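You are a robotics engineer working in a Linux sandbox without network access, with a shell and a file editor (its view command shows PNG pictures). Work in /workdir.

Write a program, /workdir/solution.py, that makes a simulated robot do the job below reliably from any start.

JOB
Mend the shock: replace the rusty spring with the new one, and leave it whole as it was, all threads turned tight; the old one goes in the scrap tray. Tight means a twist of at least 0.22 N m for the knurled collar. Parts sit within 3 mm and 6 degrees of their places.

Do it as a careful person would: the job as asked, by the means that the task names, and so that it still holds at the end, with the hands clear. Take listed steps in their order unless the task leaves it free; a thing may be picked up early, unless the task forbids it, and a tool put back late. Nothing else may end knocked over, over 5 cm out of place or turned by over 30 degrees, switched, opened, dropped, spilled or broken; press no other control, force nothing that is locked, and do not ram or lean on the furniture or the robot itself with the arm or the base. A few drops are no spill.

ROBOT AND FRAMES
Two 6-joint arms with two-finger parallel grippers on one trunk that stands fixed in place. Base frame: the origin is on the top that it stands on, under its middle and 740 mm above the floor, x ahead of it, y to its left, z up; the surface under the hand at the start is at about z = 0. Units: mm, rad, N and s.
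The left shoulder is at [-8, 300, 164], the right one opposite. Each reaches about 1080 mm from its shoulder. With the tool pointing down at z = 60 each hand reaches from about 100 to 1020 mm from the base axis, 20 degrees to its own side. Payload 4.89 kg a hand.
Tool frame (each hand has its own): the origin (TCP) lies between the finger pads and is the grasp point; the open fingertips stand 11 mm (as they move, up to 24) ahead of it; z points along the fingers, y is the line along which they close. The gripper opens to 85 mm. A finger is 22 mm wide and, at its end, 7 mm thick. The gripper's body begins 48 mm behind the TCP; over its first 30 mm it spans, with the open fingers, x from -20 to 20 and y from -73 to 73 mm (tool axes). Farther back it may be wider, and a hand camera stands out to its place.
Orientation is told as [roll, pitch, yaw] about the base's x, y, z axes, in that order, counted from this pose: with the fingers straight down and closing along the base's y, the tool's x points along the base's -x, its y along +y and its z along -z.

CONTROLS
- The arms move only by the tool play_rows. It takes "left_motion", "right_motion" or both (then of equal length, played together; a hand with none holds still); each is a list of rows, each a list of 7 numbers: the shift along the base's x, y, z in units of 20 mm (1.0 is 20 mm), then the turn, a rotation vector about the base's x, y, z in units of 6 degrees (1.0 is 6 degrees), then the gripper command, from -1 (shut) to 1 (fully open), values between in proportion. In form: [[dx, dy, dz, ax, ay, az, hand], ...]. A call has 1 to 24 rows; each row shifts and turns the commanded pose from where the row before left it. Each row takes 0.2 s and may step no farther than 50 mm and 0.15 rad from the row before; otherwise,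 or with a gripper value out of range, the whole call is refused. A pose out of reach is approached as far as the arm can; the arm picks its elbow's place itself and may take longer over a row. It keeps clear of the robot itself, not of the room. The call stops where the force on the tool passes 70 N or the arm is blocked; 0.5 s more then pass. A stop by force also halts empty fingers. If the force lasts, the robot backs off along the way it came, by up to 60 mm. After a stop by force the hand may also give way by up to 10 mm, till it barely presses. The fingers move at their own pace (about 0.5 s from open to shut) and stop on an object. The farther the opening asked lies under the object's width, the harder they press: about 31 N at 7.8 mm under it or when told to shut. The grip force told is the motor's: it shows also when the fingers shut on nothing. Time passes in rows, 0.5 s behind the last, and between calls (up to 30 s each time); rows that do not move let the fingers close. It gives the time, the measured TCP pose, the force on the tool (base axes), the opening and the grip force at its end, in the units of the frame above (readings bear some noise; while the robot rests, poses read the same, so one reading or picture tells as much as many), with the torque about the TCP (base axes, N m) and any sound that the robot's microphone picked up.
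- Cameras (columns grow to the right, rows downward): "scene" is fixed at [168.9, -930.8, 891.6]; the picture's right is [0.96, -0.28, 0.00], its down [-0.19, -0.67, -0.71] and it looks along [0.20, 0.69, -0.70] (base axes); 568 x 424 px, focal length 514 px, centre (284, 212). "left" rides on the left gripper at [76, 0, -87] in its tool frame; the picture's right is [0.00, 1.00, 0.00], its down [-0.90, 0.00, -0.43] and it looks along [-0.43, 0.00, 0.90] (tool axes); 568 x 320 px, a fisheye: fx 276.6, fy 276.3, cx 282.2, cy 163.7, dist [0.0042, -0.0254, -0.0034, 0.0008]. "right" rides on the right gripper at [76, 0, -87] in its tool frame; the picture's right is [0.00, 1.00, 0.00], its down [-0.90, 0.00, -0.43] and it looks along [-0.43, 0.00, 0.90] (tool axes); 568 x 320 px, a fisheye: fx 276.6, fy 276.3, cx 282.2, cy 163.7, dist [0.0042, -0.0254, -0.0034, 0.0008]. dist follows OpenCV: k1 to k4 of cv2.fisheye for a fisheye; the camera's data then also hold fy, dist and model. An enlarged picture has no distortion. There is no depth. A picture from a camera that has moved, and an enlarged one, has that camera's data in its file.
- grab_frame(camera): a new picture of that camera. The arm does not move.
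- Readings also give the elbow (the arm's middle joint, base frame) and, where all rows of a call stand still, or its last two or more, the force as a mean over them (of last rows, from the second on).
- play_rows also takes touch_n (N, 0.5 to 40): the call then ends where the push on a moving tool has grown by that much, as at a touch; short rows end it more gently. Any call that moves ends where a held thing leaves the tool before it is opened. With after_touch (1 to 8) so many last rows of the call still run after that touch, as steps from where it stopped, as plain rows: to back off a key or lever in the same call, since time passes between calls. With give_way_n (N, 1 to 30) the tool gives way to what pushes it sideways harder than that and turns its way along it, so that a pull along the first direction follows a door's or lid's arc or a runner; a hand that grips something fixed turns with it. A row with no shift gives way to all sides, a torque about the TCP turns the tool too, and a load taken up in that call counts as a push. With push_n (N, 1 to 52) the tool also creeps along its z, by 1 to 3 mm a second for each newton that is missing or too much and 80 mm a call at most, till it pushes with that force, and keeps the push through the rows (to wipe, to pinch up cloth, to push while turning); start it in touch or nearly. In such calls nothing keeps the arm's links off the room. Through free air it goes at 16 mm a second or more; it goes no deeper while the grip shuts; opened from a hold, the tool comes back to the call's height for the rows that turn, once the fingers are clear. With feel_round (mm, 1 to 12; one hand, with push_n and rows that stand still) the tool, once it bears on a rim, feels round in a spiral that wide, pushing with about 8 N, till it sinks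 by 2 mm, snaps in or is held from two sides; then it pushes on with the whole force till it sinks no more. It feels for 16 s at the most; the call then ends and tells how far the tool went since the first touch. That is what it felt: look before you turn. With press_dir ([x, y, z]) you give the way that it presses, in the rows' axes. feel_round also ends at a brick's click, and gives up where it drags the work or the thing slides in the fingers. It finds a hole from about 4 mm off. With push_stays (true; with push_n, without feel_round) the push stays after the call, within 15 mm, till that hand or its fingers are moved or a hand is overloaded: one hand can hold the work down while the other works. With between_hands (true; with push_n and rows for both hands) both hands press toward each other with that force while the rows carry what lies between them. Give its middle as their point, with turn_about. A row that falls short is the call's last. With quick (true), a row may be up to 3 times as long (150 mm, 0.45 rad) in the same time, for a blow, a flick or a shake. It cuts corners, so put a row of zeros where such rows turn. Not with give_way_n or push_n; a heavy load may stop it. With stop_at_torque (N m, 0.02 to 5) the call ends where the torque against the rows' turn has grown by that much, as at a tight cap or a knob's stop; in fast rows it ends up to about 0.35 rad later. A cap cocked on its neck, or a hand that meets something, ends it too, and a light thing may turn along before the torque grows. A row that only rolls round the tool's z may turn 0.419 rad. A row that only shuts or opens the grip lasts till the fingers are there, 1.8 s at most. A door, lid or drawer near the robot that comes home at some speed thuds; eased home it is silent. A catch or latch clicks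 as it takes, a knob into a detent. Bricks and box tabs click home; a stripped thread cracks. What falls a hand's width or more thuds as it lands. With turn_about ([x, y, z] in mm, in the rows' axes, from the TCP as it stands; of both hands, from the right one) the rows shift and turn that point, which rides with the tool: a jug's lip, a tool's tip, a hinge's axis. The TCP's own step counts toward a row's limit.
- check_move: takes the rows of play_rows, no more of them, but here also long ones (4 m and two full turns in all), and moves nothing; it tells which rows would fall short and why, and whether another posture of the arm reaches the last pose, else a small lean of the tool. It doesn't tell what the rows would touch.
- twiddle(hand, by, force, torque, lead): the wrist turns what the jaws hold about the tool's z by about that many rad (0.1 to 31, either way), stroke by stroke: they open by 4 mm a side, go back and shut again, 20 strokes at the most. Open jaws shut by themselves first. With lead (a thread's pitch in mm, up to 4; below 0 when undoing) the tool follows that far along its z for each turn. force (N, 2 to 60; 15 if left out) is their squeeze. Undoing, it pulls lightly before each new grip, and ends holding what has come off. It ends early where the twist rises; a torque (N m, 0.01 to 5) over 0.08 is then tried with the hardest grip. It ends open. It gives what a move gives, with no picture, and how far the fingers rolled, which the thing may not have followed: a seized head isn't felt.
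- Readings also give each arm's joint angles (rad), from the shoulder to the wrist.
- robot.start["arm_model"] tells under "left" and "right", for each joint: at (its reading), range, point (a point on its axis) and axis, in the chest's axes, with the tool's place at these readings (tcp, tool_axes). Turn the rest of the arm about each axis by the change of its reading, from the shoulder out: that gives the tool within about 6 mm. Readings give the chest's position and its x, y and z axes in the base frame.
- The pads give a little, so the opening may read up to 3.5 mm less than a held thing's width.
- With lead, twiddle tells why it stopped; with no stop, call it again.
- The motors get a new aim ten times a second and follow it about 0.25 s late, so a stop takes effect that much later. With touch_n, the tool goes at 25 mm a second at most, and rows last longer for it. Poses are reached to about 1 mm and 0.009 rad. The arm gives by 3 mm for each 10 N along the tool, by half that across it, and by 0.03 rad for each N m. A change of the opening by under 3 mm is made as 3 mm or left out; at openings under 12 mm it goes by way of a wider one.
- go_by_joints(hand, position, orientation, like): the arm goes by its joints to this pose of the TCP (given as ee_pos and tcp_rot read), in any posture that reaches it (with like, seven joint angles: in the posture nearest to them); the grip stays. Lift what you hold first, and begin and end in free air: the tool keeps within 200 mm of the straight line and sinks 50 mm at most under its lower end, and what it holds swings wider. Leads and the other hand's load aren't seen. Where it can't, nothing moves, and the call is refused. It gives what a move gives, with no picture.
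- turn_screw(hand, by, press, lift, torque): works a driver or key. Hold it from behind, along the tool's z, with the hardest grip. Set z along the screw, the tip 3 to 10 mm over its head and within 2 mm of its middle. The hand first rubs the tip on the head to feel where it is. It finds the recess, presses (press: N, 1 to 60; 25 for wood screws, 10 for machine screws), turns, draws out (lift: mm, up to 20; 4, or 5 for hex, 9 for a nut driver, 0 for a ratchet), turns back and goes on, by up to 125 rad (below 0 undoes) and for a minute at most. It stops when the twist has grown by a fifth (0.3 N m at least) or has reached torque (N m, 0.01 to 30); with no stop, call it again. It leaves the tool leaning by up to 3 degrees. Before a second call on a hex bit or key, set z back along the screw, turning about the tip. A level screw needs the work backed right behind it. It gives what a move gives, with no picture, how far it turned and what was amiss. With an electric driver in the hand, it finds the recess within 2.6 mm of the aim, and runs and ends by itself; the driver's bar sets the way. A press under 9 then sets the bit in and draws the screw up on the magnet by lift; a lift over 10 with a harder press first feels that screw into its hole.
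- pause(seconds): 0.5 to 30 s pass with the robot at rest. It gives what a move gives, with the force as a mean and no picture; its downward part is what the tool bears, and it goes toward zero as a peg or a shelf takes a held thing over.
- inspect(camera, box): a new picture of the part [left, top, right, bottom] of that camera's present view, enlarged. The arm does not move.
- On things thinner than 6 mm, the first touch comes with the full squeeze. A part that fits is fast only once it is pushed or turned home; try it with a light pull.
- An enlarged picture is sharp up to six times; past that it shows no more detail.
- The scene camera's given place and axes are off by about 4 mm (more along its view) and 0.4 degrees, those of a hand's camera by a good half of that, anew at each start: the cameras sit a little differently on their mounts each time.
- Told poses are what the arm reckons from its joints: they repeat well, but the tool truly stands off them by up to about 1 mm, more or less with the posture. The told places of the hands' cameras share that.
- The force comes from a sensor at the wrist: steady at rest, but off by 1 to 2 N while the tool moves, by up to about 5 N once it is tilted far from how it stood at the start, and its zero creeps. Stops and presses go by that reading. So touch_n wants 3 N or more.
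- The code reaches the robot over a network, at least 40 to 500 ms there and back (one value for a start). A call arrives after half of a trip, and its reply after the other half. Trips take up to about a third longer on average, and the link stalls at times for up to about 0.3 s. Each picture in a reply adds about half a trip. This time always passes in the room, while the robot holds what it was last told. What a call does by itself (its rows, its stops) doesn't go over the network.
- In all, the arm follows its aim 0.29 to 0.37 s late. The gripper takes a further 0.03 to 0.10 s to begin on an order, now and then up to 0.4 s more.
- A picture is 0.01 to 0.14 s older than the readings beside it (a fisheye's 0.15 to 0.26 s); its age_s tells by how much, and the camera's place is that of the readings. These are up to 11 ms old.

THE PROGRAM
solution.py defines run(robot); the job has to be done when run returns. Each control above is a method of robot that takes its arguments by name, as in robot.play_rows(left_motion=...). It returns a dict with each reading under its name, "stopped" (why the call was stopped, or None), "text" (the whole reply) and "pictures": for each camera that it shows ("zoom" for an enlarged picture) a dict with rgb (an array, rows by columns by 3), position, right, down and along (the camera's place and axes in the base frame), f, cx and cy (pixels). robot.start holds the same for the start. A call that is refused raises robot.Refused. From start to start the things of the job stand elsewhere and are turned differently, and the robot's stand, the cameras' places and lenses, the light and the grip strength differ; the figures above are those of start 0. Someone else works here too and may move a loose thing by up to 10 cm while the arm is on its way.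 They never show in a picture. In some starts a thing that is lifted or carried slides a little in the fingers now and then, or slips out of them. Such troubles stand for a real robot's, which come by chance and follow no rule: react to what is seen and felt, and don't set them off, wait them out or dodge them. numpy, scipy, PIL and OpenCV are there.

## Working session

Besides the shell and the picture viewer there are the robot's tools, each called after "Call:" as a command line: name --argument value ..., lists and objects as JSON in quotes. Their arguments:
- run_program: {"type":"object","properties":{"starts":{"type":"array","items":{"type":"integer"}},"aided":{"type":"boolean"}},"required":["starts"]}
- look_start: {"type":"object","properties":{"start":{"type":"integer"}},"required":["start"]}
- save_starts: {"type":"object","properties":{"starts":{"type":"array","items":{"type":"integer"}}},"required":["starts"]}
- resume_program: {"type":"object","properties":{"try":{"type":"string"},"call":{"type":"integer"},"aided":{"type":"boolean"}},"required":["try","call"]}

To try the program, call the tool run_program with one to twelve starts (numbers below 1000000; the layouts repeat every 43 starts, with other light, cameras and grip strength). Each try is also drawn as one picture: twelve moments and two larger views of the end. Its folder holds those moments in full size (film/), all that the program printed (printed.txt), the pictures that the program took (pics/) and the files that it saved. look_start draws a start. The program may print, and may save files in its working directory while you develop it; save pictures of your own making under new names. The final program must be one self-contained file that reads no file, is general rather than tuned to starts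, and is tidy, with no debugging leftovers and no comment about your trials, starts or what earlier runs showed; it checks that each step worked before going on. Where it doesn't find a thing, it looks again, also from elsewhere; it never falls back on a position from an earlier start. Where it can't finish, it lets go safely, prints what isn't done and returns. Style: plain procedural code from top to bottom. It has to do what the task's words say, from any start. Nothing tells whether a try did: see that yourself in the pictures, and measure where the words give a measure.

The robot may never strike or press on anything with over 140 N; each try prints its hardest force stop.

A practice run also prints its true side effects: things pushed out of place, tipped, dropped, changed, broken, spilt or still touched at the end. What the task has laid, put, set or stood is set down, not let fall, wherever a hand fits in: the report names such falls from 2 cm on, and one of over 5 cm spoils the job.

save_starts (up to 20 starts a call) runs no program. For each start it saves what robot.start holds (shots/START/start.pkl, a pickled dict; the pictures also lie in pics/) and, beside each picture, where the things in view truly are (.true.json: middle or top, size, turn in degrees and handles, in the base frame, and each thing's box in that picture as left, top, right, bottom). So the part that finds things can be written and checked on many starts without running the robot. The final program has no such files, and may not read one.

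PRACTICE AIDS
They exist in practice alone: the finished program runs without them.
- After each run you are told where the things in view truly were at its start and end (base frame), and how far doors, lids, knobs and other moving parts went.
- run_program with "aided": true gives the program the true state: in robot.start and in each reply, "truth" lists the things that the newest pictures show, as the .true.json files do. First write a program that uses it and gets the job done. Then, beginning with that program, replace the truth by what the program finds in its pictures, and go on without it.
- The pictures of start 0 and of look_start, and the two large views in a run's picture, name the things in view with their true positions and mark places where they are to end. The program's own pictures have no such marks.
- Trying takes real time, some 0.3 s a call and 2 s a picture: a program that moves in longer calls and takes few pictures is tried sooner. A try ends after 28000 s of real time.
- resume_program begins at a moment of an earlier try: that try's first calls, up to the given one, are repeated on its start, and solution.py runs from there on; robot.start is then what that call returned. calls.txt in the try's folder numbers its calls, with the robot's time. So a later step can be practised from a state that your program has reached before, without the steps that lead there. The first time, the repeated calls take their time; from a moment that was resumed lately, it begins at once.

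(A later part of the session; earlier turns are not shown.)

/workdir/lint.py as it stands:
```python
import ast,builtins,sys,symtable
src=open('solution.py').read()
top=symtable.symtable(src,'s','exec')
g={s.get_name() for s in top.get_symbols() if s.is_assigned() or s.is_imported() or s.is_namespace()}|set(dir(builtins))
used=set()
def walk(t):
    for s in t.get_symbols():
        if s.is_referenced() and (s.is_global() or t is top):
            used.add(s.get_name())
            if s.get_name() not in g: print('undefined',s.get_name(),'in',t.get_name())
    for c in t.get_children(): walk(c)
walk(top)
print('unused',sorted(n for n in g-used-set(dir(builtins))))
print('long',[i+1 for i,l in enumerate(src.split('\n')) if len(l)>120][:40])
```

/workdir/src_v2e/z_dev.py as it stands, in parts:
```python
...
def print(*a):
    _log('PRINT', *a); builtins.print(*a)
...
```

```bash
cd /workdir; cat > /tmp/ph.py <<'E'
import glob,re,numpy as np
T={301:-89,302:-86,303:-93,304:-90,305:-91,306:-90,307:-90,308:-89,309:-89,310:-88,311:-89,312:-90,313:-91,314:-89,315:-89,316:-90,317:-88,318:-95,319:-91,320:-89,321:-92,322:-90,323:-93,324:-89,337:-91,338:-91,339:-91,341:-89,342:-90,343:-90,344:-89,345:-90,347:-91,348:-91}
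for s,t in T.items():
    f=glob.glob('/workdir/runs/05[235]_start%d/log.txt'%s)[0]; x=open(f).read()
    old=re.findall(r'look_on_shock rusty spring .*? ph (\S+)',x)[-1]
    part=x[x.index('STEP fit the new spring'):x.index('STEP fit the washer')]
    bench=re.findall(r'fit_resting look_for new spring .*? ph (\S+)',part)[-1]
    gy=re.findall(r'clearest new spring left .*? yaw (\S+) .* take_from_bench',part)[-1]
    hold=re.findall(r'check_hold new spring .*? ph (\S+)',part)[-1]
    new=re.findall(r'look_on_shock new spring .*? ph (\S+)',part)[-1]
    rel=re.findall(r'\[[^\]]*\] \[\S+ \S+ (\S+)\].*TOUCH',part)[-1]
    print(s,'true',t+180,'| old',old,'bench',bench,'grasp yaw',gy,'hold',hold,'put yaw %.0f'%np.degrees(float(rel)),'seen',new)
E
python3 /tmp/ph.py
```

```text
301 true 91 | old 91 bench -98 grasp yaw -105 hold 172 put yaw 84 seen 91
302 true 94 | old 89 bench -160 grasp yaw -75 hold -95 put yaw 174 seen 92
303 true 87 | old 88 bench -51 grasp yaw -45 hold -173 put yaw 95 seen 88
304 true 90 | old 89 bench 71 grasp yaw -135 hold -26 put yaw -116 seen 89
305 true 89 | old 89 bench -87 grasp yaw -75 hold -168 put yaw 100 seen 89
306 true 90 | old 91 bench 124 grasp yaw -45 hold 10 put yaw -78 seen 89
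307 true 90 | old 89 bench -140 grasp yaw 15 hold -25 put yaw -116 seen 89
308 true 91 | old 89 bench -86 grasp yaw -75 hold -168 put yaw 102 seen 91
309 true 91 | old 92 bench 42 grasp yaw -180 hold -42 put yaw -131 seen 89
310 true 92 | old 92 bench -179 grasp yaw -45 hold -46 put yaw -134 seen 92
311 true 91 | old 91 bench 113 grasp yaw -15 hold 52 put yaw -36 seen 92
312 true 90 | old 89 bench 99 grasp yaw -45 hold 35 put yaw -54 seen 92
313 true 89 | old 91 bench -105 grasp yaw 30 hold -44 put yaw -134 seen 88
314 true 91 | old 89 bench -173 grasp yaw -59 hold -67 put yaw -157 seen 91
315 true 91 | old 92 bench 138 grasp yaw -45 hold -2 put yaw -90 seen 91
316 true 90 | old 89 bench -167 grasp yaw -75 hold -87 put yaw -177 seen 89
317 true 92 | old 89 bench -111 grasp yaw 0 hold -68 put yaw -159 seen 92
318 true 85 | old 88 bench 26 grasp yaw -45 hold 108 put yaw 17 seen 86
319 true 89 | old 89 bench -71 grasp yaw -90 hold 160 put yaw 71 seen 91
320 true 91 | old 91 bench -100 grasp yaw -105 hold 175 put yaw 87 seen 89
321 true 88 | old 89 bench -17 grasp yaw -30 hold 166 put yaw 76 seen 87
322 true 90 | old 91 bench -85 grasp yaw -90 hold 174 put yaw 86 seen 92
323 true 87 | old 89 bench 43 grasp yaw 0 hold 136 put yaw 46 seen 87
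324 true 91 | old 89 bench 126 grasp yaw -15 hold 38 put yaw -51 seen 92
337 true 89 | old 89 bench 99 grasp yaw -59 hold 21 put yaw -69 seen 88
338 true 89 | old 89 bench -154 grasp yaw -75 hold -101 put yaw 168 seen 89
339 true 89 | old 89 bench 128 grasp yaw -45 hold 7 put yaw -84 seen 89
341 true 91 | old 89 bench -41 grasp yaw -30 hold -169 put yaw 101 seen 94
342 true 90 | old 89 bench -90 grasp yaw 0 hold -90 put yaw 180 seen 89
343 true 90 | old 89 bench 74 grasp yaw -59 hold 46 put yaw -44 seen 92
344 true 91 | old 91 bench -96 grasp yaw -120 hold 157 put yaw 68 seen 92
345 true 90 | old 89 bench -163 grasp yaw -45 hold -61 put yaw -153 seen 89
347 true 89 | old 89 bench 61 grasp yaw -45 hold 73 put yaw -17 seen 88
348 true 89 | old 88 bench -86 grasp yaw -75 hold -168 put yaw 99 seen 89
```

View /workdir/runs/059_start364/film.png

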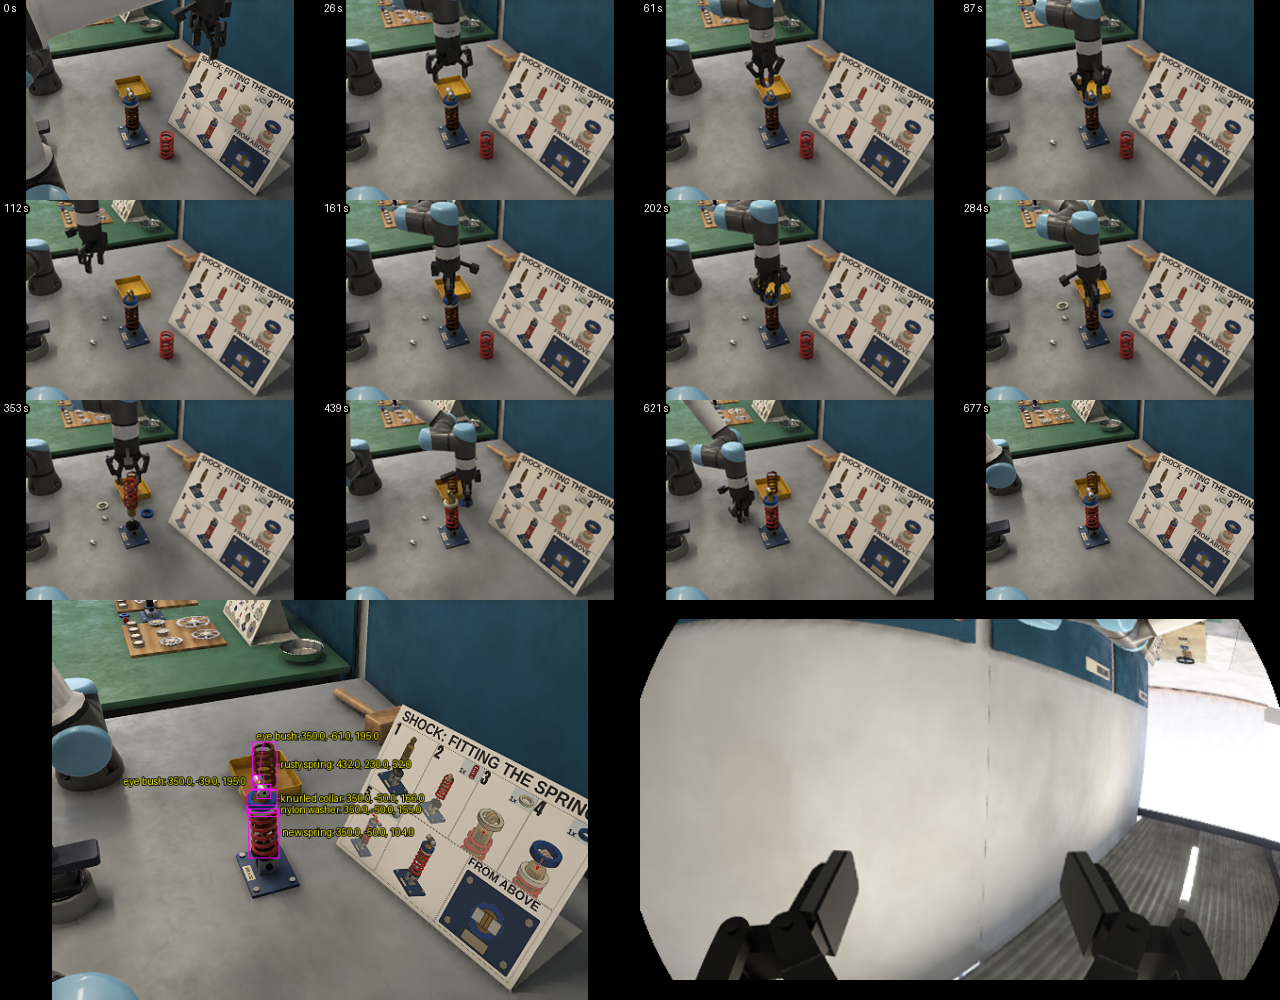

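```bash
cd /workdir && md5sum solution.py final_v4.py.bak && wc -l solution.py && python3 lint.py; ls runs | tail -5
```

```text
55848cf54c77e5cd75e87551f7208013  solution.py
55848cf54c77e5cd75e87551f7208013  final_v4.py.bak
1744 solution.py
unused ['run']
long []
059_start368
059_start369
059_start370
059_start371
059_start372
```

```bash
cd /workdir && sed -n 1,420p solution.py
```

```text
"""Mend the shock: swap its rusty spring for the new one.

The two eye bushes, the knurled collar and the nylon washer come off and are laid on free spots
of the bench. The rusty spring is stood in the scrap tray, the new one goes on, and the other
parts go back in reverse order. The left hand does the work; the right one only fetches what the
left cannot reach. Lengths are in mm, angles in rad, forces in N.
"""
import cv2
import numpy as np
from scipy.optimize import least_squares
from scipy.spatial.transform import Rotation

X, Y, Z = np.eye(3)
DOWN = np.diag([-1.0, 1.0, -1.0])
SIDE = {'left': 1, 'right': -1}
MAIN = 'left'

# Tubes (axis, from, to, outer radius, inner radius) that make up each shape, about its own middle.
# The middle of a bush is that of its thick part; the middle of the shock is that of its eye.
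SHAPES = {
    'collar': [(2, -5.4, 5.4, 25.4, 16.3)],
    'washer': [(2, -4.0, 4.0, 24.9, 16.4)],
    'bush': [(2, -7.3, 7.3, 9.2, 2.9), (2, 7.3, 12.9, 5.7, 2.9)],
    'shock': [(1, -6.5, 6.5, 11.0, 6.0), (1, 6.5, 21.3, 9.2, 2.9), (1, -21.3, -6.5, 9.2, 2.9),
              (2, -34.8, -24.0, 25.4, 16.3), (2, -43.6, -35.4, 24.9, 16.4), (2, -45.0, -24.0, 15.4, 0.0)],
    'body': [(1, -6.5, 6.5, 11.0, 0.0), (2, -20.0, -10.0, 10.0, 0.0), (2, -140.0, -20.0, 15.0, 0.0)],
}
SPRING_LENGTH, COIL_RADIUS, WIRE_RADIUS, COIL_TURNS, TWO_TURNS_WIDTH = 94.0, 20.8, 3.35, 6.48, 24.5
EYE_HEIGHT, TRAY_FLOOR, PLATE_TOP = 195.0, 4.0, 8.0
PLATE_CORNERS = np.array([[45.0, 59, 0], [-45, 59, 0], [-45, -59, 0], [45, -59, 0]])
BUSH_OFFSET, BUSHES_WIDTH = 13.9, 43.0
THREAD_LEAD = 1.5 / (2 * np.pi)
THREAD_ANGLE = 38.2
TIGHT_TORQUE = 0.4

# For each part: its shape and colour, its width in the jaws, the opening to pass over it, how far its
# middle lies ahead of the TCP when held, and the height of its middle on the bench and on the shock.
BUSH = dict(shape='bush', colour=None, width=18.7, opening=36, ahead=17.0, on_bench=9.3, on_shock=EYE_HEIGHT)
SPRING = dict(shape='spring', width=48.8, opening=68, ahead=58.0, on_bench=47.5, on_shock=103.6)
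PARTS = {
    'first bush': dict(BUSH, side=1),
    'second bush': dict(BUSH, side=-1),
    'collar': dict(shape='collar', colour='blue', width=49.6, opening=64, ahead=17.7, on_bench=5.7, on_shock=165.7),
    'washer': dict(shape='washer', colour=None, width=50.0, opening=64, ahead=19.0, on_bench=4.3, on_shock=155.6),
    'rusty spring': dict(SPRING, colour='rust'),
    'new spring': dict(SPRING, colour='red'),
}
BUSHES, RINGS = ('first bush', 'second bush'), ('collar', 'washer')

# Hue range in degrees and least saturation.
COLOURS = {'red': (-14, 11, 0.5), 'rust': (11, 33, 0.42), 'yellow': (33, 62, 0.55), 'blue': (-150, -118, 0.35)}

# The arm's links, the wrist's offset, the radius of the trunk's foot, and the TCP's heights when it crosses the bench.
UPPER_ARM, FOREARM, WRIST_BEND, WRIST_TO_TCP, WRIST_OFFSET, TRUNK_FOOT = 425.0, 392.0, 100.0, 242.0, 134.0, 55.0
LOW, HIGH = 255.0, 345.0

state = {}


class Trouble(Exception):
    """A step did not work out."""


def unit(v):
    return v / np.maximum(np.linalg.norm(v, axis=-1, keepdims=True), 1e-9)


def rotation(vector):
    return Rotation.from_rotvec(vector).as_matrix()


def rotation_vector(matrix):
    return Rotation.from_matrix(matrix).as_rotvec()


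def wrap(angle):
    return (angle + np.pi) % (2 * np.pi) - np.pi


def level(angle):
    return np.array([np.cos(angle), np.sin(angle), 0.0])


def all_round(count=24):
    return np.arange(count) * 2 * np.pi / count


def bearing(vector):
    return np.arctan2(vector[1], vector[0])


def at_height(point, z):
    return np.array([point[0], point[1], z], float)


def apart(a, b):
    return np.hypot(a[..., 0] - b[..., 0], a[..., 1] - b[..., 1])


def facing(yaw, pitch=0.0):
    """The tool's axes with the fingers down, then pitched, then yawed."""
    return rotation(yaw * Z) @ rotation(pitch * Y) @ DOWN


def yaw_of(turn):
    return bearing(turn[:, 1]) - np.pi / 2


def on_side(way):
    """The axes of a part that lies with its own axis pointing this way."""
    return rotation(bearing(way) * Z) @ rotation(np.pi / 2 * Y)


def upright(turn):
    return bool(abs(turn[2, 2]) > 0.7)


def right_way_up(name, turn):
    """Whether the part's axis points as it does on the shock: level for a bush, upright for the others."""
    return upright(turn) != (name in BUSHES)


def jaw_widths(name, attitude):
    """The part's width in the jaws and the opening to pass over it, for this attitude in the tool's axes."""
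    if PARTS[name]['shape'] == 'spring' and abs(attitude[1, 2]) > 0.7:
        return TWO_TURNS_WIDTH, TWO_TURNS_WIDTH + 3.5
    return PARTS[name]['width'], PARTS[name]['opening']


# ---------------------------------------------------------------- moving the arms

def command(control, **arguments):
    try:
        reply = getattr(state['robot'], control)(**arguments)
    except state['robot'].Refused as refusal:
        raise Trouble(f'{control} was refused: {refusal}')
    if control not in ('grab_frame', 'inspect'):
        state['reply'] = reply
    return reply


def tcp(hand):
    return np.array(state['reply'][hand + '_ee_pos'], float)


def tool_axes(hand):
    return Rotation.from_euler('xyz', state['reply'][hand + '_tcp_rot']).as_matrix() @ DOWN


def force(hand):
    return np.array(state['reply'][hand + '_wrist_force'], float)


def jaw_gap(hand):
    return state['reply'][hand + '_grip_width']


def aim(hand):
    return state['aim'][hand][0]


def middle_yaw(hand, place, turn=DOWN):
    """The direction of the arm's plane, and so the yaw at which the last joint is in mid range."""
    out = place - WRIST_TO_TCP * turn[:, 2] - state['foot'][hand]
    return bearing(out) + SIDE[hand] * np.arcsin(min(WRIST_OFFSET / np.hypot(out[0], out[1]), 1.0))


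def wrist_roll(hand, place, turn):
    return wrap(yaw_of(turn) - middle_yaw(hand, place, turn))


def swing_to(hand, place, turn):
    """The change of yaw from the present aim to this pose, the way round that the wrist allows."""
    before, after = (middle_yaw(hand, *pose) + wrist_roll(hand, *pose) for pose in (state['aim'][hand], (place, turn)))
    return after - before


def forget(name):
    if state['lies'].get(name) is not None:
        state['last seen'][name] = state['lies'][name][0]
    state['lies'][name] = None


def play(hand, poses, rest=0, **options):
    """Lead the hand through the poses. True if a touch or a twist that was asked for stopped it."""
    poses = [state['aim'][hand]] + poses + poses[-1:] * rest
    grip = float(np.clip(state['opening'][hand] / 42.5 - 1, -1, 1))
    rows = [[float(v) for v in np.r_[(b[0] - a[0]) / 20, rotation_vector(b[1] @ a[1].T) / np.radians(6), grip]]
            for a, b in zip(poses, poses[1:])]
    for first in range(0, len(rows), 24):
        stopped = command('play_rows', **{hand + '_motion': rows[first:first + 24]}, **options)['stopped']
        state['aim'][hand] = poses[min(first + 24, len(rows))]
        short = 'out of reach' in state['reply']['text']
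        if stopped or short:
            way = unit(poses[-1][0] - poses[0][0])
            if stopped and 'as was asked' in stopped and way.any():
                state['aim'][hand] = (poses[0][0] + way * (way @ (tcp(hand) - poses[0][0])), poses[-1][1])
            else:
                state['aim'][hand] = (tcp(hand), tool_axes(hand))
            break
    name = state['held'][hand]
    if name and jaw_gap(hand) < jaw_widths(name, state['in hand'][1])[0] - 7:
        state['held'][hand], state['last seen'][name] = None, tcp(hand)
        state['fallen'].add(name)
        raise Trouble(f'the {name} slipped out of the fingers')
    if stopped and 'asked' not in stopped:
        raise Trouble(f'the {hand} hand was stopped: {stopped}')
    if short:
        raise Trouble(f'the {hand} hand fell short of its aim')
    return bool(stopped)


def path(hand, place, turn, step, bow=0.0):
    """Poses from the present aim to this one: the TCP goes in a straight line, or with a bow of 1 the wrist does."""
    place0, turn0 = state['aim'][hand]
    swing = swing_to(hand, place, turn)
    lean = rotation_vector(rotation(-swing * Z) @ turn @ turn0.T)
    angle = abs(swing) + np.linalg.norm(lean)
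    length = np.linalg.norm(place - place0) + 1.5 * bow * WRIST_TO_TCP * angle
    count = int(np.ceil(max(length / step, angle / 0.14, 1)))
    poses = []
    for t in np.linspace(0, 1, count + 1)[1:]:
        now = rotation(t * swing * Z) @ rotation(t * lean) @ turn0
        bulge = at_height((now - turn0 - t * (turn - turn0))[:, 2], 0)
        poses.append((place0 + t * (place - place0) + bow * WRIST_TO_TCP * bulge, now))
    return poses


def go(hand, place, turn=None, step=40.0, **options):
    """Move in a straight line."""
    return play(hand, path(hand, place, state['aim'][hand][1] if turn is None else turn, step), **options)


def spin(hand, angle, rise=0.0, rate=0.4, **options):
    """Roll the tool about its own axis, anticlockwise as seen from above."""
    place, turn = state['aim'][hand]
    up = -turn[:, 2]
    return play(hand, [(place + t * rise * up, rotation(t * angle * up) @ turn)
                       for t in np.linspace(0, 1, int(abs(angle) / rate) + 2)[1:]], **options)


def settle(hand, place, turn):
    """Go to a pose in free air and work off what the arm's friction leaves over."""
    go(hand, place, turn)
    for _ in range(3):
        twist = rotation_vector(tool_axes(hand) @ turn.T)
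        if np.abs(tcp(hand) - place).max() < 0.8 and np.linalg.norm(twist) < 0.012:
            break
        state['aim'][hand] = (place + 0.7 * (tcp(hand) - place), rotation(0.6 * twist) @ turn)
        go(hand, place, turn)


def jaws(hand, opening):
    state['opening'][hand] = opening
    play(hand, [state['aim'][hand]])


def travel(hand, place, turn, feel=False):
    """Go up, across above everything on the bench, and down; if asked, feeling for a touch on the way down."""
    name, (place0, turn0) = state['held'][hand], state['aim'][hand]
    leaning = max(turn[2, 2], turn0[2, 2]) > -0.97
    hemmed_in = state['open'][bench_cell(np.linspace(place0, place, 8))].min() < 130
    height = HIGH if leaning or hemmed_in or (name and PARTS[name]['shape'] == 'spring') else LOW
    if apart(place0, place) < 25 and np.linalg.norm(rotation_vector(turn @ turn0.T)) < 0.2 and not feel:
        height = max(place[2], place0[2])
    if place0[2] < height - 1:
        go(hand, at_height(place0, height))
    swing = swing_to(hand, aim(hand), turn)
    if not name and apart(place0, place) < 25 and abs(swing) > 0.5 and turn0[2, 2] < -0.9999:
        spin(hand, swing)
    paths = [path(hand, at_height(place, max(height, place[2])), turn, 40.0, bow) for bow in (0.0, 1.0)]
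    play(hand, min(paths, key=lambda poses: np.mean([arm_balls(hand, *pose) is None for pose in poses])))
    if height > place[2] + 0.01 and (go(hand, place, step=5, touch_n=8) if feel else go(hand, place, step=25)):
        raise Trouble(f'the {hand} hand met something on its way down')


def stand_by(hand, y):
    """Hold the hand high over the bench, with its camera looking down."""
    travel(hand, np.array([330.0, y, 450.0]), facing(0, 0.3))


def take_turn(hand):
    """Put this hand to work; the other arm first folds up over its own foot, out of the way."""
    for other in state['at work'] - {hand}:
        stand_by(other, 150 * SIDE[other])
        go(other, np.array([220.0, 70 * SIDE[other], 960.0]), facing(-SIDE[other] * np.pi / 4, -1.4))
        state['at work'].discard(other)
    if hand not in state['at work']:
        state['at work'].add(hand)
        go(hand, np.array([330.0, 150 * SIDE[hand], 450.0]), facing(0, 0.3))
    return hand


# ---------------------------------------------------------------- pictures

def picture(hand, raw):
    """A hand camera's picture, with the camera's place corrected by its measured mounting error."""
    axes = np.array([raw['right'], raw['down'], raw['along']], float)
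    return dict(rgb=np.asarray(raw['rgb'], np.float32), axes=axes,
                eye=np.array(raw['position'], float) + state['mount'][hand] @ axes,
                f=np.array([raw['f'], raw.get('fy', raw['f'])], float),
                c=np.array([raw['cx'], raw['cy']], float), dist=raw.get('dist'))


def project(pic, points):
    q = (np.asarray(points, float) - pic['eye']) @ pic['axes'].T
    if pic['dist'] is None:
        return q[..., :2] / np.maximum(q[..., 2:], 1.0) * pic['f'] + pic['c'] - 0.5
    off = np.maximum(np.hypot(q[..., 0], q[..., 1]), 1e-9)
    angle = np.minimum(np.arctan2(off, q[..., 2]), 1.5)
    bent = angle * np.polyval(list(pic['dist'])[::-1] + [1.0], angle ** 2)
    return q[..., :2] * (bent / off)[..., None] * pic['f'] + pic['c'] - 0.5


def wide_view(hand):
    return picture(hand, command('grab_frame', camera=hand)['pictures'][hand])


def close_view(hand, target, half):
    """An enlarged picture of what lies within half of the target."""
    lens, turn = state['lens'][hand], tool_axes(hand)
    camera = dict(lens, eye=tcp(hand) + turn @ lens['eye'], axes=lens['axes'] @ turn.T)
    size = np.array(lens['rgb'].shape[1::-1])
    span = int(np.clip(half * lens['f'][0] / np.linalg.norm(target - camera['eye']), 40, size[1] // 2 - 1))
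    u, v = (int(c) for c in np.clip(project(camera, target), span, size - span))
    reply = command('inspect', camera=hand, box=[u - span, v - span, u + span, v + span])
    return picture(hand, reply['pictures']['zoom'])


def balanced(pic):
    """The picture in hue, saturation and value, with the bench's grey as white."""
    if 'hsv' not in pic:
        rgb = cv2.GaussianBlur(pic['rgb'], (0, 0), 0.8)
        pixels = rgb[::3, ::3].reshape(-1, 3)
        grey = pixels[(pixels.min(1) > 0.7 * pixels.max(1)) & (pixels.max(1) > 45)]
        white = np.median(grey, axis=0) if len(grey) > 300 else np.full(3, 120.0)
        pic['hsv'] = cv2.cvtColor((rgb / white).astype(np.float32), cv2.COLOR_RGB2HSV)
    return pic['hsv']


def colour_mask(pic, colour):
    low, high, saturation = COLOURS[colour]
    hsv = balanced(pic)
    hue = (hsv[..., 0] + 180) % 360 - 180
    return ((hue > low) & (hue < high) & (hsv[..., 1] > saturation) & (hsv[..., 2] > 0.14)).astype(np.float32)


def sample(image, uv, outside=0.0):
    flat = uv.reshape(-1, 2).astype(np.float32)
    block = np.resize(flat, (len(flat) // 1024 + 1, 1024, 2))
    got = cv2.remap(image, block, None, cv2.INTER_LINEAR, borderValue=(outside,) * 3)
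    return got.reshape((-1,) + image.shape[2:])[:len(flat)].reshape(uv.shape[:-1] + image.shape[2:])


def in_frame(pic, uv, margin=3):
    height, width = pic['rgb'].shape[:2]
    return np.all((uv > margin) & (uv < np.array([width, height]) - 1 - margin), axis=-1)


# ---------------------------------------------------------------- outlines of the parts

def hidden_by(tubes, points, eye, depths):
    """Which points have one of the tubes in front of them, at one of these depths toward the eye."""
    rays = points[:, None] + unit(eye - points)[:, None] * depths[:, None]
    hidden = np.zeros(len(points), bool)
    for axis, low, high, outer, inner in tubes:
        along = rays[..., axis]
        off = np.sqrt(np.maximum((rays ** 2).sum(-1) - along ** 2, 0))
        hidden |= ((along > low - 0.05) & (along < high + 0.05) & (off < outer - 0.1) & (off > inner + 0.1)).any(1)
    return hidden


def tube_outline(tubes, eye):
    """Visible rim and contour points of a set of tubes, with their tangents, as seen from eye."""
    points, tangents = [], []
    for axis, low, high, outer, inner in tubes:
        w, u, v = np.roll(np.eye(3), -axis, axis=0)
        for radius in (outer, inner)[:1 + (inner > 0)]:
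            a = np.linspace(0, 2 * np.pi, int(12 + 2 * radius), endpoint=False)[:, None]
            for end in (low, high):
                points.append(end * w + radius * (np.cos(a) * u + np.sin(a) * v))
                tangents.append(np.cos(a) * v - np.sin(a) * u)
        off = np.hypot(eye @ u, eye @ v)
        if off > 1.2 * outer:
            along = np.linspace(low + 1, high - 1, int((high - low) / 2))[:, None]
            for a in np.arctan2(eye @ v, eye @ u) + np.array([-1, 1]) * np.arccos(outer / off):
                points.append(along * w + outer * (np.cos(a) * u + np.sin(a) * v))
                tangents.append(np.tile(w, (len(along), 1)))
    points, tangents = np.vstack(points), np.vstack(tangents)
    hidden = hidden_by(tubes, points, eye, np.r_[0.7:6:0.7, 6:60:1.5])
    return points[~hidden], tangents[~hidden]


def coil(turn):
    """The middle of the spring's wire, so many turns below its upper end."""
    drop = np.interp(turn, [0, 1, COIL_TURNS - 1, COIL_TURNS], [0, 7.2, SPRING_LENGTH - 7.2, SPRING_LENGTH])
    a = -2 * np.pi * turn
    return np.stack([COIL_RADIUS * np.cos(a), COIL_RADIUS * np.sin(a), SPRING_LENGTH / 2 - drop], -1)


def coil_outline(eye):
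    """Visible contour points of the spring's wire, whose ends are ground flat, with their tangents."""
    turn = np.tile(np.arange(0.02, COIL_TURNS, 1 / 36), 2)
    middle, tangents = coil(turn), unit(coil(turn + 0.001) - coil(turn))
    side = WIRE_RADIUS * unit(np.cross(tangents, eye - middle)) * np.repeat([1, -1], len(turn) // 2)[:, None]
    points = middle + side
    ground = np.abs(points[:, 2]) > SPRING_LENGTH / 2
    outward = unit(middle * [1, 1, 0])
    depth = np.sign(middle[:, 2]) * SPRING_LENGTH / 2 - middle[:, 2]
    half = np.sign((side * outward).sum(1)) * np.sqrt(np.maximum(WIRE_RADIUS ** 2 - depth ** 2, 0))
    points[ground] = (middle + half[:, None] * outward + depth[:, None] * Z)[ground]
    to_wire = coil(np.arange(0, COIL_TURNS, 1 / 60))[None] - points[:, None]
    ahead = np.einsum('pwk,pk->pw', to_wire, unit(eye - points))
    hidden = ((ahead > 1) & ((to_wire ** 2).sum(-1) - ahead ** 2 < (WIRE_RADIUS - 0.25) ** 2)).any(1)
    hidden &= ~(ground & (points[:, 2] * (eye[2] - points[:, 2]) > 0))
    return points[~hidden], tangents[~hidden]


def in_sight(pic, points):
    """Which points are not behind the shock's body, if the picture is one of the shock."""
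```

```bash
cd /workdir && wc -l src/*.py && cat build.sh && sed -n 1,420p src/d_steps.py
```

```text
    291 src/a_head.py
    248 src/b_vision.py
    589 src/c_find.py
    616 src/d_steps.py
     38 src/x_drop.py
     36 src/x_hard.py
     10 src/x_leaf.py
     22 src/x_probe.py
     17 src/x_resume.py
     51 src/x_scen.py
     32 src/x_sweep.py
     88 src/z_dev.py
   2038 total
#!/bin/bash
cd /workdir
if [ "$1" = final ]; then cat src/a_head.py src/b_vision.py src/c_find.py src/d_steps.py > solution.py
else cat src/a_head.py src/b_vision.py src/c_find.py src/d_steps.py src/z_dev.py $2 > solution.py; fi
python3 -c "import ast;ast.parse(open('solution.py').read())" && wc -l solution.py


# ---------------------------------------------------------------- holding and setting down

def over_shock(hand):
    return apart(tcp(hand), state['shock']) < 12


def reach_down(hand, place, turn, opening, depth, back_off=2.0):
    """Bring the open fingers down round a thing, feeling for a touch over the last stretch."""
    above = place + depth * Z
    if apart(aim(hand), place) > 25 or aim(hand)[2] > above[2] + 100:
        state['opening'][hand] = opening
    travel(hand, above + 25 * Z, turn)
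    if abs(jaw_gap(hand) - opening) > 3:
        jaws(hand, opening)
    settle(hand, above, turn)
    if go(hand, place, step=2.0, touch_n=5):
        if tcp(hand)[2] > place[2] + 6:
            raise Trouble('the fingers met something on their way down')
        place = at_height(place, tcp(hand)[2] + back_off)
    settle(hand, place, turn)


def grip(hand, name, width=None):
    jaws(hand, 0)
    if abs(jaw_gap(hand) - (width or PARTS[name]['width'])) > 3.5:
        raise Trouble(f'the fingers missed the {name}')


def note_hold(hand, name, middle, attitude):
    """Note that the hand holds the part, which has this pose."""
    turn = tool_axes(hand)
    offset, attitude = (middle - tcp(hand)) @ turn, turn.T @ attitude
    state['held'][hand], state['lies'][name] = name, None
    state['in hand'] = offset if abs(attitude[1, 2]) > 0.7 else offset * [1, 0, 1], attitude


def held_pose(hand):
    offset, attitude = state['in hand']
    return tcp(hand) + tool_axes(hand) @ offset, tool_axes(hand) @ attitude


def check_hold(hand):
    """See how the part sits in the fingers now; it may have slid or swung. False if it is not seen."""
    name, (middle, attitude) = state['held'][hand], held_pose(hand)
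    shape, (across, between, along) = PARTS[name]['shape'], tool_axes(hand).T
    pivot = tcp(hand) + 16 * along
    pic = close_view(hand, (pivot + middle) / 2, {'bush': 26, 'spring': 50}.get(shape, 38))
    best = refine(pic, shape, middle, attitude, [across, between, along], [between], 2.0)
    if best[2] < 0.7:
        others = {'bush': [np.eye(3), DOWN], 'spring': [rotation(a * Z) for a in all_round(6)]}.get(shape, [np.eye(3)])
        poses = [(pivot + swing @ (middle - pivot), swing @ attitude @ other)
                 for a in np.radians(np.arange(-36, 37, 6)) for swing in [rotation(a * between)] for other in others]
        for place, turn in search(pic, shape, poses, lattice(across, along, 12, 1.5), 1.5)[:5]:
            spins = [between] + [turn[:, 2]] * (shape == 'spring')
            fit = refine(pic, shape, place, turn, [across, between, along], spins, 2.0)
            if fit[2] > best[2] + 0.07:
                best = fit
    if best[2] > 0.38:
        note_hold(hand, name, *best[:2])
    return best[2] > 0.38


def resting_pitch(name):
    """The pitch of the hand at which the held part is the right way up: a bush lies, the others stand."""
    x, y, z = state['in hand'][1][:, 2]
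    return 0.0 if abs(y) > 0.7 else wrap(2 * (np.arctan2(z, x) if name in BUSHES else -np.arctan2(x, z))) / 2


def leave(hand):
    """Note that the held part now rests where it is."""
    name = state['held'][hand]
    state['lies'][name], state['held'][hand] = held_pose(hand), None
    state['last seen'][name] = state['lies'][name][0]
    state['fallen'].discard(name)


def release(hand):
    _, opening = jaw_widths(state['held'][hand], state['in hand'][1])
    leave(hand)
    jaws(hand, opening)
    go(hand, aim(hand) + 45 * Z, step=20)


def lower_until_touch(hand, expected):
    """Lower the hand until what it holds, or else a fingertip, bears on something; slowly near the expected height."""
    if not go(hand, at_height(aim(hand), expected + 6), step=2.5, touch_n=4):
        go(hand, at_height(aim(hand), min(expected - 14, 15)), step=1.0, touch_n=4)


def set_down(hand, spots, floor=0.0, tipped=False):
    """Set the held part on one of the spots: the right way up, or tipped if asked or if the hand cannot right it."""
    name = state['held'][hand]
    part, spring = PARTS[name], PARTS[name]['shape'] == 'spring'
    for _ in range(1 + spring):
        check_hold(hand)
        wanted, height = resting_pitch(name), floor + part['on_bench']
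        if tipped or abs(wanted) > 1.3 or abs(state['in hand'][1][1, 2]) > 0.7:
            wanted, height = wanted - np.sign(wanted) * np.pi / 2, floor + part['width'] / 2
        pitch = np.clip(wanted, -1.05 if spring else -0.62, 1.1)
        options = [(at_height(spot, height) - turn @ state['in hand'][0], turn, cost)
                   for spot, cost in spots for turn in [facing(yaw, pitch) for yaw in all_round()]]
        _, place, turn = clearest([hand], name, options, part['opening'])
        approach(hand, name, place + 38 * Z, turn, part['width'])
        spots = [(place + turn @ state['in hand'][0], 0.0)]
    expected = max(place[2], floor + fingertip_reach(jaw_gap(hand)) * np.cos(pitch))
    lower_until_touch(hand, expected)
    if tcp(hand)[2] > expected + 12 + 25 * abs(wanted - pitch):
        state['bare'][apart(BENCH, place) < 40] = 0
        raise Trouble(f'the {name} met something on its way down')
    release(hand)


def lay_aside(hand):
    set_down(hand, free_spots(state['held'][hand]))


def draw_off(hand):
    """Take the held part up and clear; a bush that is in the eye comes out sideways first."""
    name, middle = state['held'][hand], held_pose(hand)[0]
    if name in BUSHES and np.linalg.norm(middle - state['shock']) < 30:
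        go(hand, aim(hand) + bush_way(name) * (BUSH_OFFSET + 20 - (middle - state['shock']) @ bush_way(name)), step=3)
    go(hand, aim(hand) + 12 * Z, step=4)
    go(hand, at_height(aim(hand), max(aim(hand)[2], HIGH if PARTS[name]['shape'] == 'spring' else LOW)), step=15)


def make_safe():
    """After a step has failed: set down what a hand holds, open the jaws and take the hands up."""
    for hand in sorted(state['at work']):
        for tries_left in range(4, -1, -1):
            try:
                if state['held'][hand] and tries_left:
                    draw_off(hand)
                    lay_aside(hand)
                elif state['held'][hand]:
                    lower_until_touch(hand, min(aim(hand)[2] - 6, 110))
                    release(hand)
                elif jaw_gap(hand) > 8 and state['opening'][hand] == 0:
                    jaws(hand, min(jaw_gap(hand) + 16, 85))
                go(hand, at_height(aim(hand), max(aim(hand)[2], LOW)), step=20)
                break
            except Trouble as trouble:
                print(f'While making safe: {trouble}.')
                state['failed'].append(state['chosen'])


# ---------------------------------------------------------------- taking parts from the bench

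def wire_grasps(middle, attitude):
    """Grasps of a lying spring that need no room beside it: the fingers reach into its gaps and pinch two turns."""
    turns, options = np.arange(-1, 0, 0.01) + COIL_TURNS / 2, []
    for lean in (0.0, 0.3, -0.3):
        first = turns[(coil(turns) @ attitude.T @ rotation(lean * attitude[:, 2]) @ Z).argmax()]
        inward = -attitude @ unit(coil(first) * [1, 1, 0])
        along = attitude @ unit(coil(first + 0.01) - coil(first - 0.01))
        place = middle + attitude @ (coil(first) + coil(first + 1)) / 2 - 16.5 * inward
        options += [(place, np.c_[way, np.cross(inward, way), inward], 45 + 20 * abs(lean)) for way in (along, -along)]
    return options


def top_grasps(name, target, yaw, cost):
    """Grasps of a part that is the right way up: straight down, or leaning away from what is in the way."""
    part, options = PARTS[name], []
    tip = fingertip_reach(part['width'])
    for pitch in (0.0, 0.3, -0.3, 0.55, -0.55):
        turn = facing(yaw, pitch)
        place = target + (part['ahead'] - tip + 4 * abs(np.sin(pitch))) * Z - turn @ [-7 * np.sign(pitch), 0, tip]
        options.append((place, turn, cost + (12 + 15 * abs(pitch) if pitch else 0)))
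    return options


def bush_grasps(name, middle, attitude):
    """A lying bush is taken across or end to end, and a standing one aslant, to be laid flat.

    One that rests against something is taken with the edge of the pads, to be moved to where there is room.
    """
    axis = attitude[:, 2]
    if upright(attitude):
        above = middle + (18 if axis[2] > 0 else 12.3) * Z
        options = [(above + 14 * level(yaw), facing(yaw, 0.96), 0.0) for yaw in all_round()]
    else:
        above = middle + PARTS[name]['ahead'] * Z
        options = [option for yaw, (shift, cost) in zip(bearing(axis) + all_round(4), [(-5.5, 0), (2.8, 20)] * 2)
                   for option in top_grasps(name, middle + shift * axis, yaw, cost)]
    return options + [(above + aside * level(yaw), facing(yaw), 35 + 30 * abs(np.prod(axis @ facing(yaw)[:, :2])))
                      for yaw in all_round() for aside in (7, -7)]


def grasps(name, middle, attitude):
    """The poses (place, turn, cost) in which the part can be taken.

    One that is the wrong way up is taken aslant, to be righted, or else straight, to be moved to where there is room.
    """
    spring, axis, options = PARTS[name]['shape'] == 'spring', attitude[:, 2], []
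    if name in BUSHES:
        return bush_grasps(name, middle, attitude)
    if upright(attitude):
        for yaw in all_round():
            roll = wrist_roll(MAIN, state['shock'], facing(spring_yaw(facing(yaw).T @ attitude)))
            cost = 60 * abs(facing(yaw)[:, 1] @ axis) + 12 * (name == 'new spring' and abs(roll) > 2.6)
            options += top_grasps(name, middle, yaw, cost)
        return options
    for yaw in bearing(axis) + all_round(2):
        for pitch in (-0.55, 0, 0.55, 0.8, 1.05) if spring else (-0.55, 0, 1.0):
            turn = facing(yaw, pitch)
            if spring:
                place = middle + 20 * axis * np.sign(pitch * axis @ level(yaw)) - 12 * turn[:, 2]
            else:
                place = middle - turn @ [np.sign(pitch) * 6, 0, 18]
            options.append((place, turn, 10 * abs(pitch - 0.8) + 35 * (pitch == 0)))
    return options + (wire_grasps(middle, attitude) if spring and abs(axis[2]) < 0.12 else [])


def spring_yaw(attitude):
    """The yaw at which a spring that has this attitude in the hand is turned as the old one was."""
    return state['wire end'] - bearing(DOWN @ attitude[:, 0])


def take_from_bench(name, suits=lambda turn: True):
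    part, (middle, attitude) = PARTS[name], where(name)
    options = [option for option in grasps(name, middle, attitude) if suits(option[1])]
    hand, place, turn = clearest(SIDE, name, options, part['opening'])
    width, opening = jaw_widths(name, turn.T @ attitude)
    take_turn(hand)
    state['opening'][hand] = part['opening']
    approach(hand, name, place + 55 * Z, turn, part['opening'])
    pic = close_view(hand, middle, {'bush': 26, 'spring': 60}.get(part['shape'], 40))
    seen, _, share = refine(pic, part['shape'], middle, attitude, [X, Y], [], 4.0)
    if share < 0.3:
        raise Trouble(f'the {name} is no longer where it was')
    shift = (seen - middle) * (share > 0.6)
    reach_down(hand, place + shift, turn, opening, max(24, 62 - place[2]), 0.0 if width == TWO_TURNS_WIDTH else 2.0)
    grip(hand, name, width)
    note_hold(hand, name, middle + shift, attitude)
    outward = at_height(middle - state['shock'], 0)
    go(hand, aim(hand) + 12 * Z + unit(outward) * max(35 + part['width'] / 2 - np.linalg.norm(outward), 0), step=4)
    go(hand, aim(hand) + 45 * Z, step=15)
    return hand


def turn_over(name):
    """Turn a ring over on the bench: tip it onto its edge, then take it from what was its underside."""
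    find(name)
    hand = take_from_bench(name, lambda turn: turn[2, 0] < -0.5)
    set_down(hand, free_spots(name), tipped=True)
    top = level(yaw_of(tool_axes(hand)))
    find(name)
    lay_aside(take_from_bench(name, lambda turn: turn[:, 2] @ top > 0.3))


# ---------------------------------------------------------------- taking parts from the shock

def seated(name):
    place, turn = where(name)
    middle, attitude = seat(name)
    return (np.linalg.norm(place - middle) < (6 if PARTS[name]['shape'] == 'spring' else 3.5)
            and abs(turn[:, 2] @ attitude[:, 2]) > 0.95)


def wind_back(height, roll):
    """With open jaws round the collar at this height, bring the wrist to this roll."""
    collar = PARTS['collar']
    place = at_height(state['shock'], height + collar['ahead'])
    turn = facing(middle_yaw(MAIN, place) + roll)
    if over_shock(MAIN) and aim(MAIN)[2] < place[2] + 10:
        jaws(MAIN, collar['opening'])
        spin(MAIN, swing_to(MAIN, place, turn))
        settle(MAIN, place, turn)
    else:
        reach_down(MAIN, place, turn, collar['opening'], 14)


def comes_away():
    """Try a light pull on what the jaws hold. If it stays, the hand goes back."""
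    place, before = aim(MAIN), tcp(MAIN)[2]
    go(MAIN, place + 4 * Z, step=2)
    if tcp(MAIN)[2] > before + 2.2:
        return True
    go(MAIN, place)
    return False


def unscrew_collar(height):
    """Turn the collar up its thread, stroke by stroke, until it comes away in the fingers."""
    top = PARTS['collar']['on_shock'] + THREAD_ANGLE * THREAD_LEAD + 0.4
    for _ in range(14):
        wind_back(height, -2.7)
        grip(MAIN, 'collar')
        spin(MAIN, 5.4, 5.4 * THREAD_LEAD)
        height = min(height + 5.4 * THREAD_LEAD, top)
        if height > top - 2.2 and comes_away():
            note_hold(MAIN, 'collar', tcp(MAIN) - PARTS['collar']['ahead'] * Z, np.eye(3))
            return
    raise Trouble('the collar does not come off')


def take_from_shock(name):
    part, (middle, attitude) = PARTS[name], where(name)
    take_turn(MAIN)
    if seated(name):
        middle = seat(name)[0]
    axis = attitude[:, 2] * np.sign(attitude[2, 2])
    cocked = name not in BUSHES and axis[2] < 0.99
    if name == 'collar' and middle[2] < 179 and not cocked:
        unscrew_collar(middle[2])
    else:
        place, yaw = middle + part['ahead'] * Z, state['shock yaw']
        if name in BUSHES:
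            place, yaw = place + 5.8 * bush_way(name), bearing(-bush_way(name))
        if cocked:
            place, yaw = middle + (part['ahead'] - 18) * axis + 18 * Z, bearing(axis)
        if abs(wrist_roll(MAIN, place, facing(yaw))) > 2.85:
            yaw += np.pi
        reach_down(MAIN, place, facing(yaw), part['opening'], 24 if name in BUSHES else 16)
        grip(MAIN, name)
        note_hold(MAIN, name, middle, attitude)
        if cocked and name in RINGS:
            go(MAIN, at_height(state['shock'], place[2] + 8), step=2)
    draw_off(MAIN)
    return MAIN


def take(name):
    """Take the part from wherever it is. Gives the hand that holds it."""
    if state['lies'][name] is None or not on_shock(where(name)[0]):
        find(name)
    if on_shock(where(name)[0]):
        return take_from_shock(name)
    if depth_in(state['tray'][1], where(name)[0]) > -60:
        find_tray()
    return take_from_bench(name)


def pick_up(name):
    """Get the part into the left hand with the fingers straight down, by way of a free spot if need be."""
    for _ in range(4):
        hand = take(name)
        if hand == MAIN and abs(resting_pitch(name)) < 0.15 and abs(state['in hand'][1][1, 2]) < 0.15:
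            return
        state['failed'].append(state['chosen'])
        lay_aside(hand)
    raise Trouble(f'the {name} could not be taken the right way up')


# ---------------------------------------------------------------- the steps: taking the shock apart

def make_room(_):
    stand_by(MAIN, 400)
    take_turn(MAIN)


def find_shock_and_tray(_):
    survey()
    state['tray'] = tray_in(state['views'])
    if state['tray'] is None:
        raise Trouble('the scrap tray was not found')
    if not any(measure_shock(guess) for guess in shock_guesses()):
        raise Trouble('the shock was not found')
    for name in PARTS.keys() - {'new spring'}:
        state['lies'][name], state['last seen'][name] = seat(name), seat(name)[0]
    state['last seen']['new spring'] = next(iter(colour_guesses('new spring')), HIGH * Z)
    map_bench()


def remove(name):
    if on_shock(where(name)[0]):
        lay_aside(take(name))


def note_wire_end(name):
    pose = look_on_shock(name)
    if pose is not None:
        state['lies'][name], state['wire end'] = (seat(name)[0], pose[1]), bearing(pose[1][:, 0])


def in_tray(name):
    """Whether the part stands or lies on the floor of the tray."""
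    place, turn = where(name)
    if on_shock(place):
        return False
    find_tray()
    return (depth_in(state['tray'][1], place) > 16 and place[2] < (60 if upright(turn) else 36)
            and not 0.15 < abs(turn[2, 2]) < 0.97)


def stand_in_tray(name):
    pick_up(name)
    set_down(MAIN, [(find_tray(), 0.0)], TRAY_FLOOR)
    state['lies'][name] = look_for(name, state['last seen'][name], 22) or state['lies'][name]
    if not in_tray(name):
        raise Trouble(f'the {name} is not in the tray')


def scrap(name):
    if not in_tray(name):
        stand_in_tray(name)


def check_tray(name):
    """Look once more; if the part has only fallen into the tray, set it down there properly."""
    forget(name)
    if name in state['fallen'] or not in_tray(name):
        stand_in_tray(name)


# ---------------------------------------------------------------- the steps: putting the shock together

def carrying_pose(middle, yaw):
    """The tool pose at this yaw that puts the held part's middle here, the right way up."""
    name = state['held'][MAIN]
    pitch = resting_pitch(name)
    turn = facing(yaw, pitch if abs(pitch) > 0.025 or name == 'new spring' else 0.0)
    return middle - turn @ state['in hand'][0], turn


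def bring(name, middle, yaw, pitch, slide):
    """Carry the held part here, and see that it has not swung or slid in the fingers by more than this."""
    travel(MAIN, *carrying_pose(middle, yaw))
    if not check_hold(MAIN):
```

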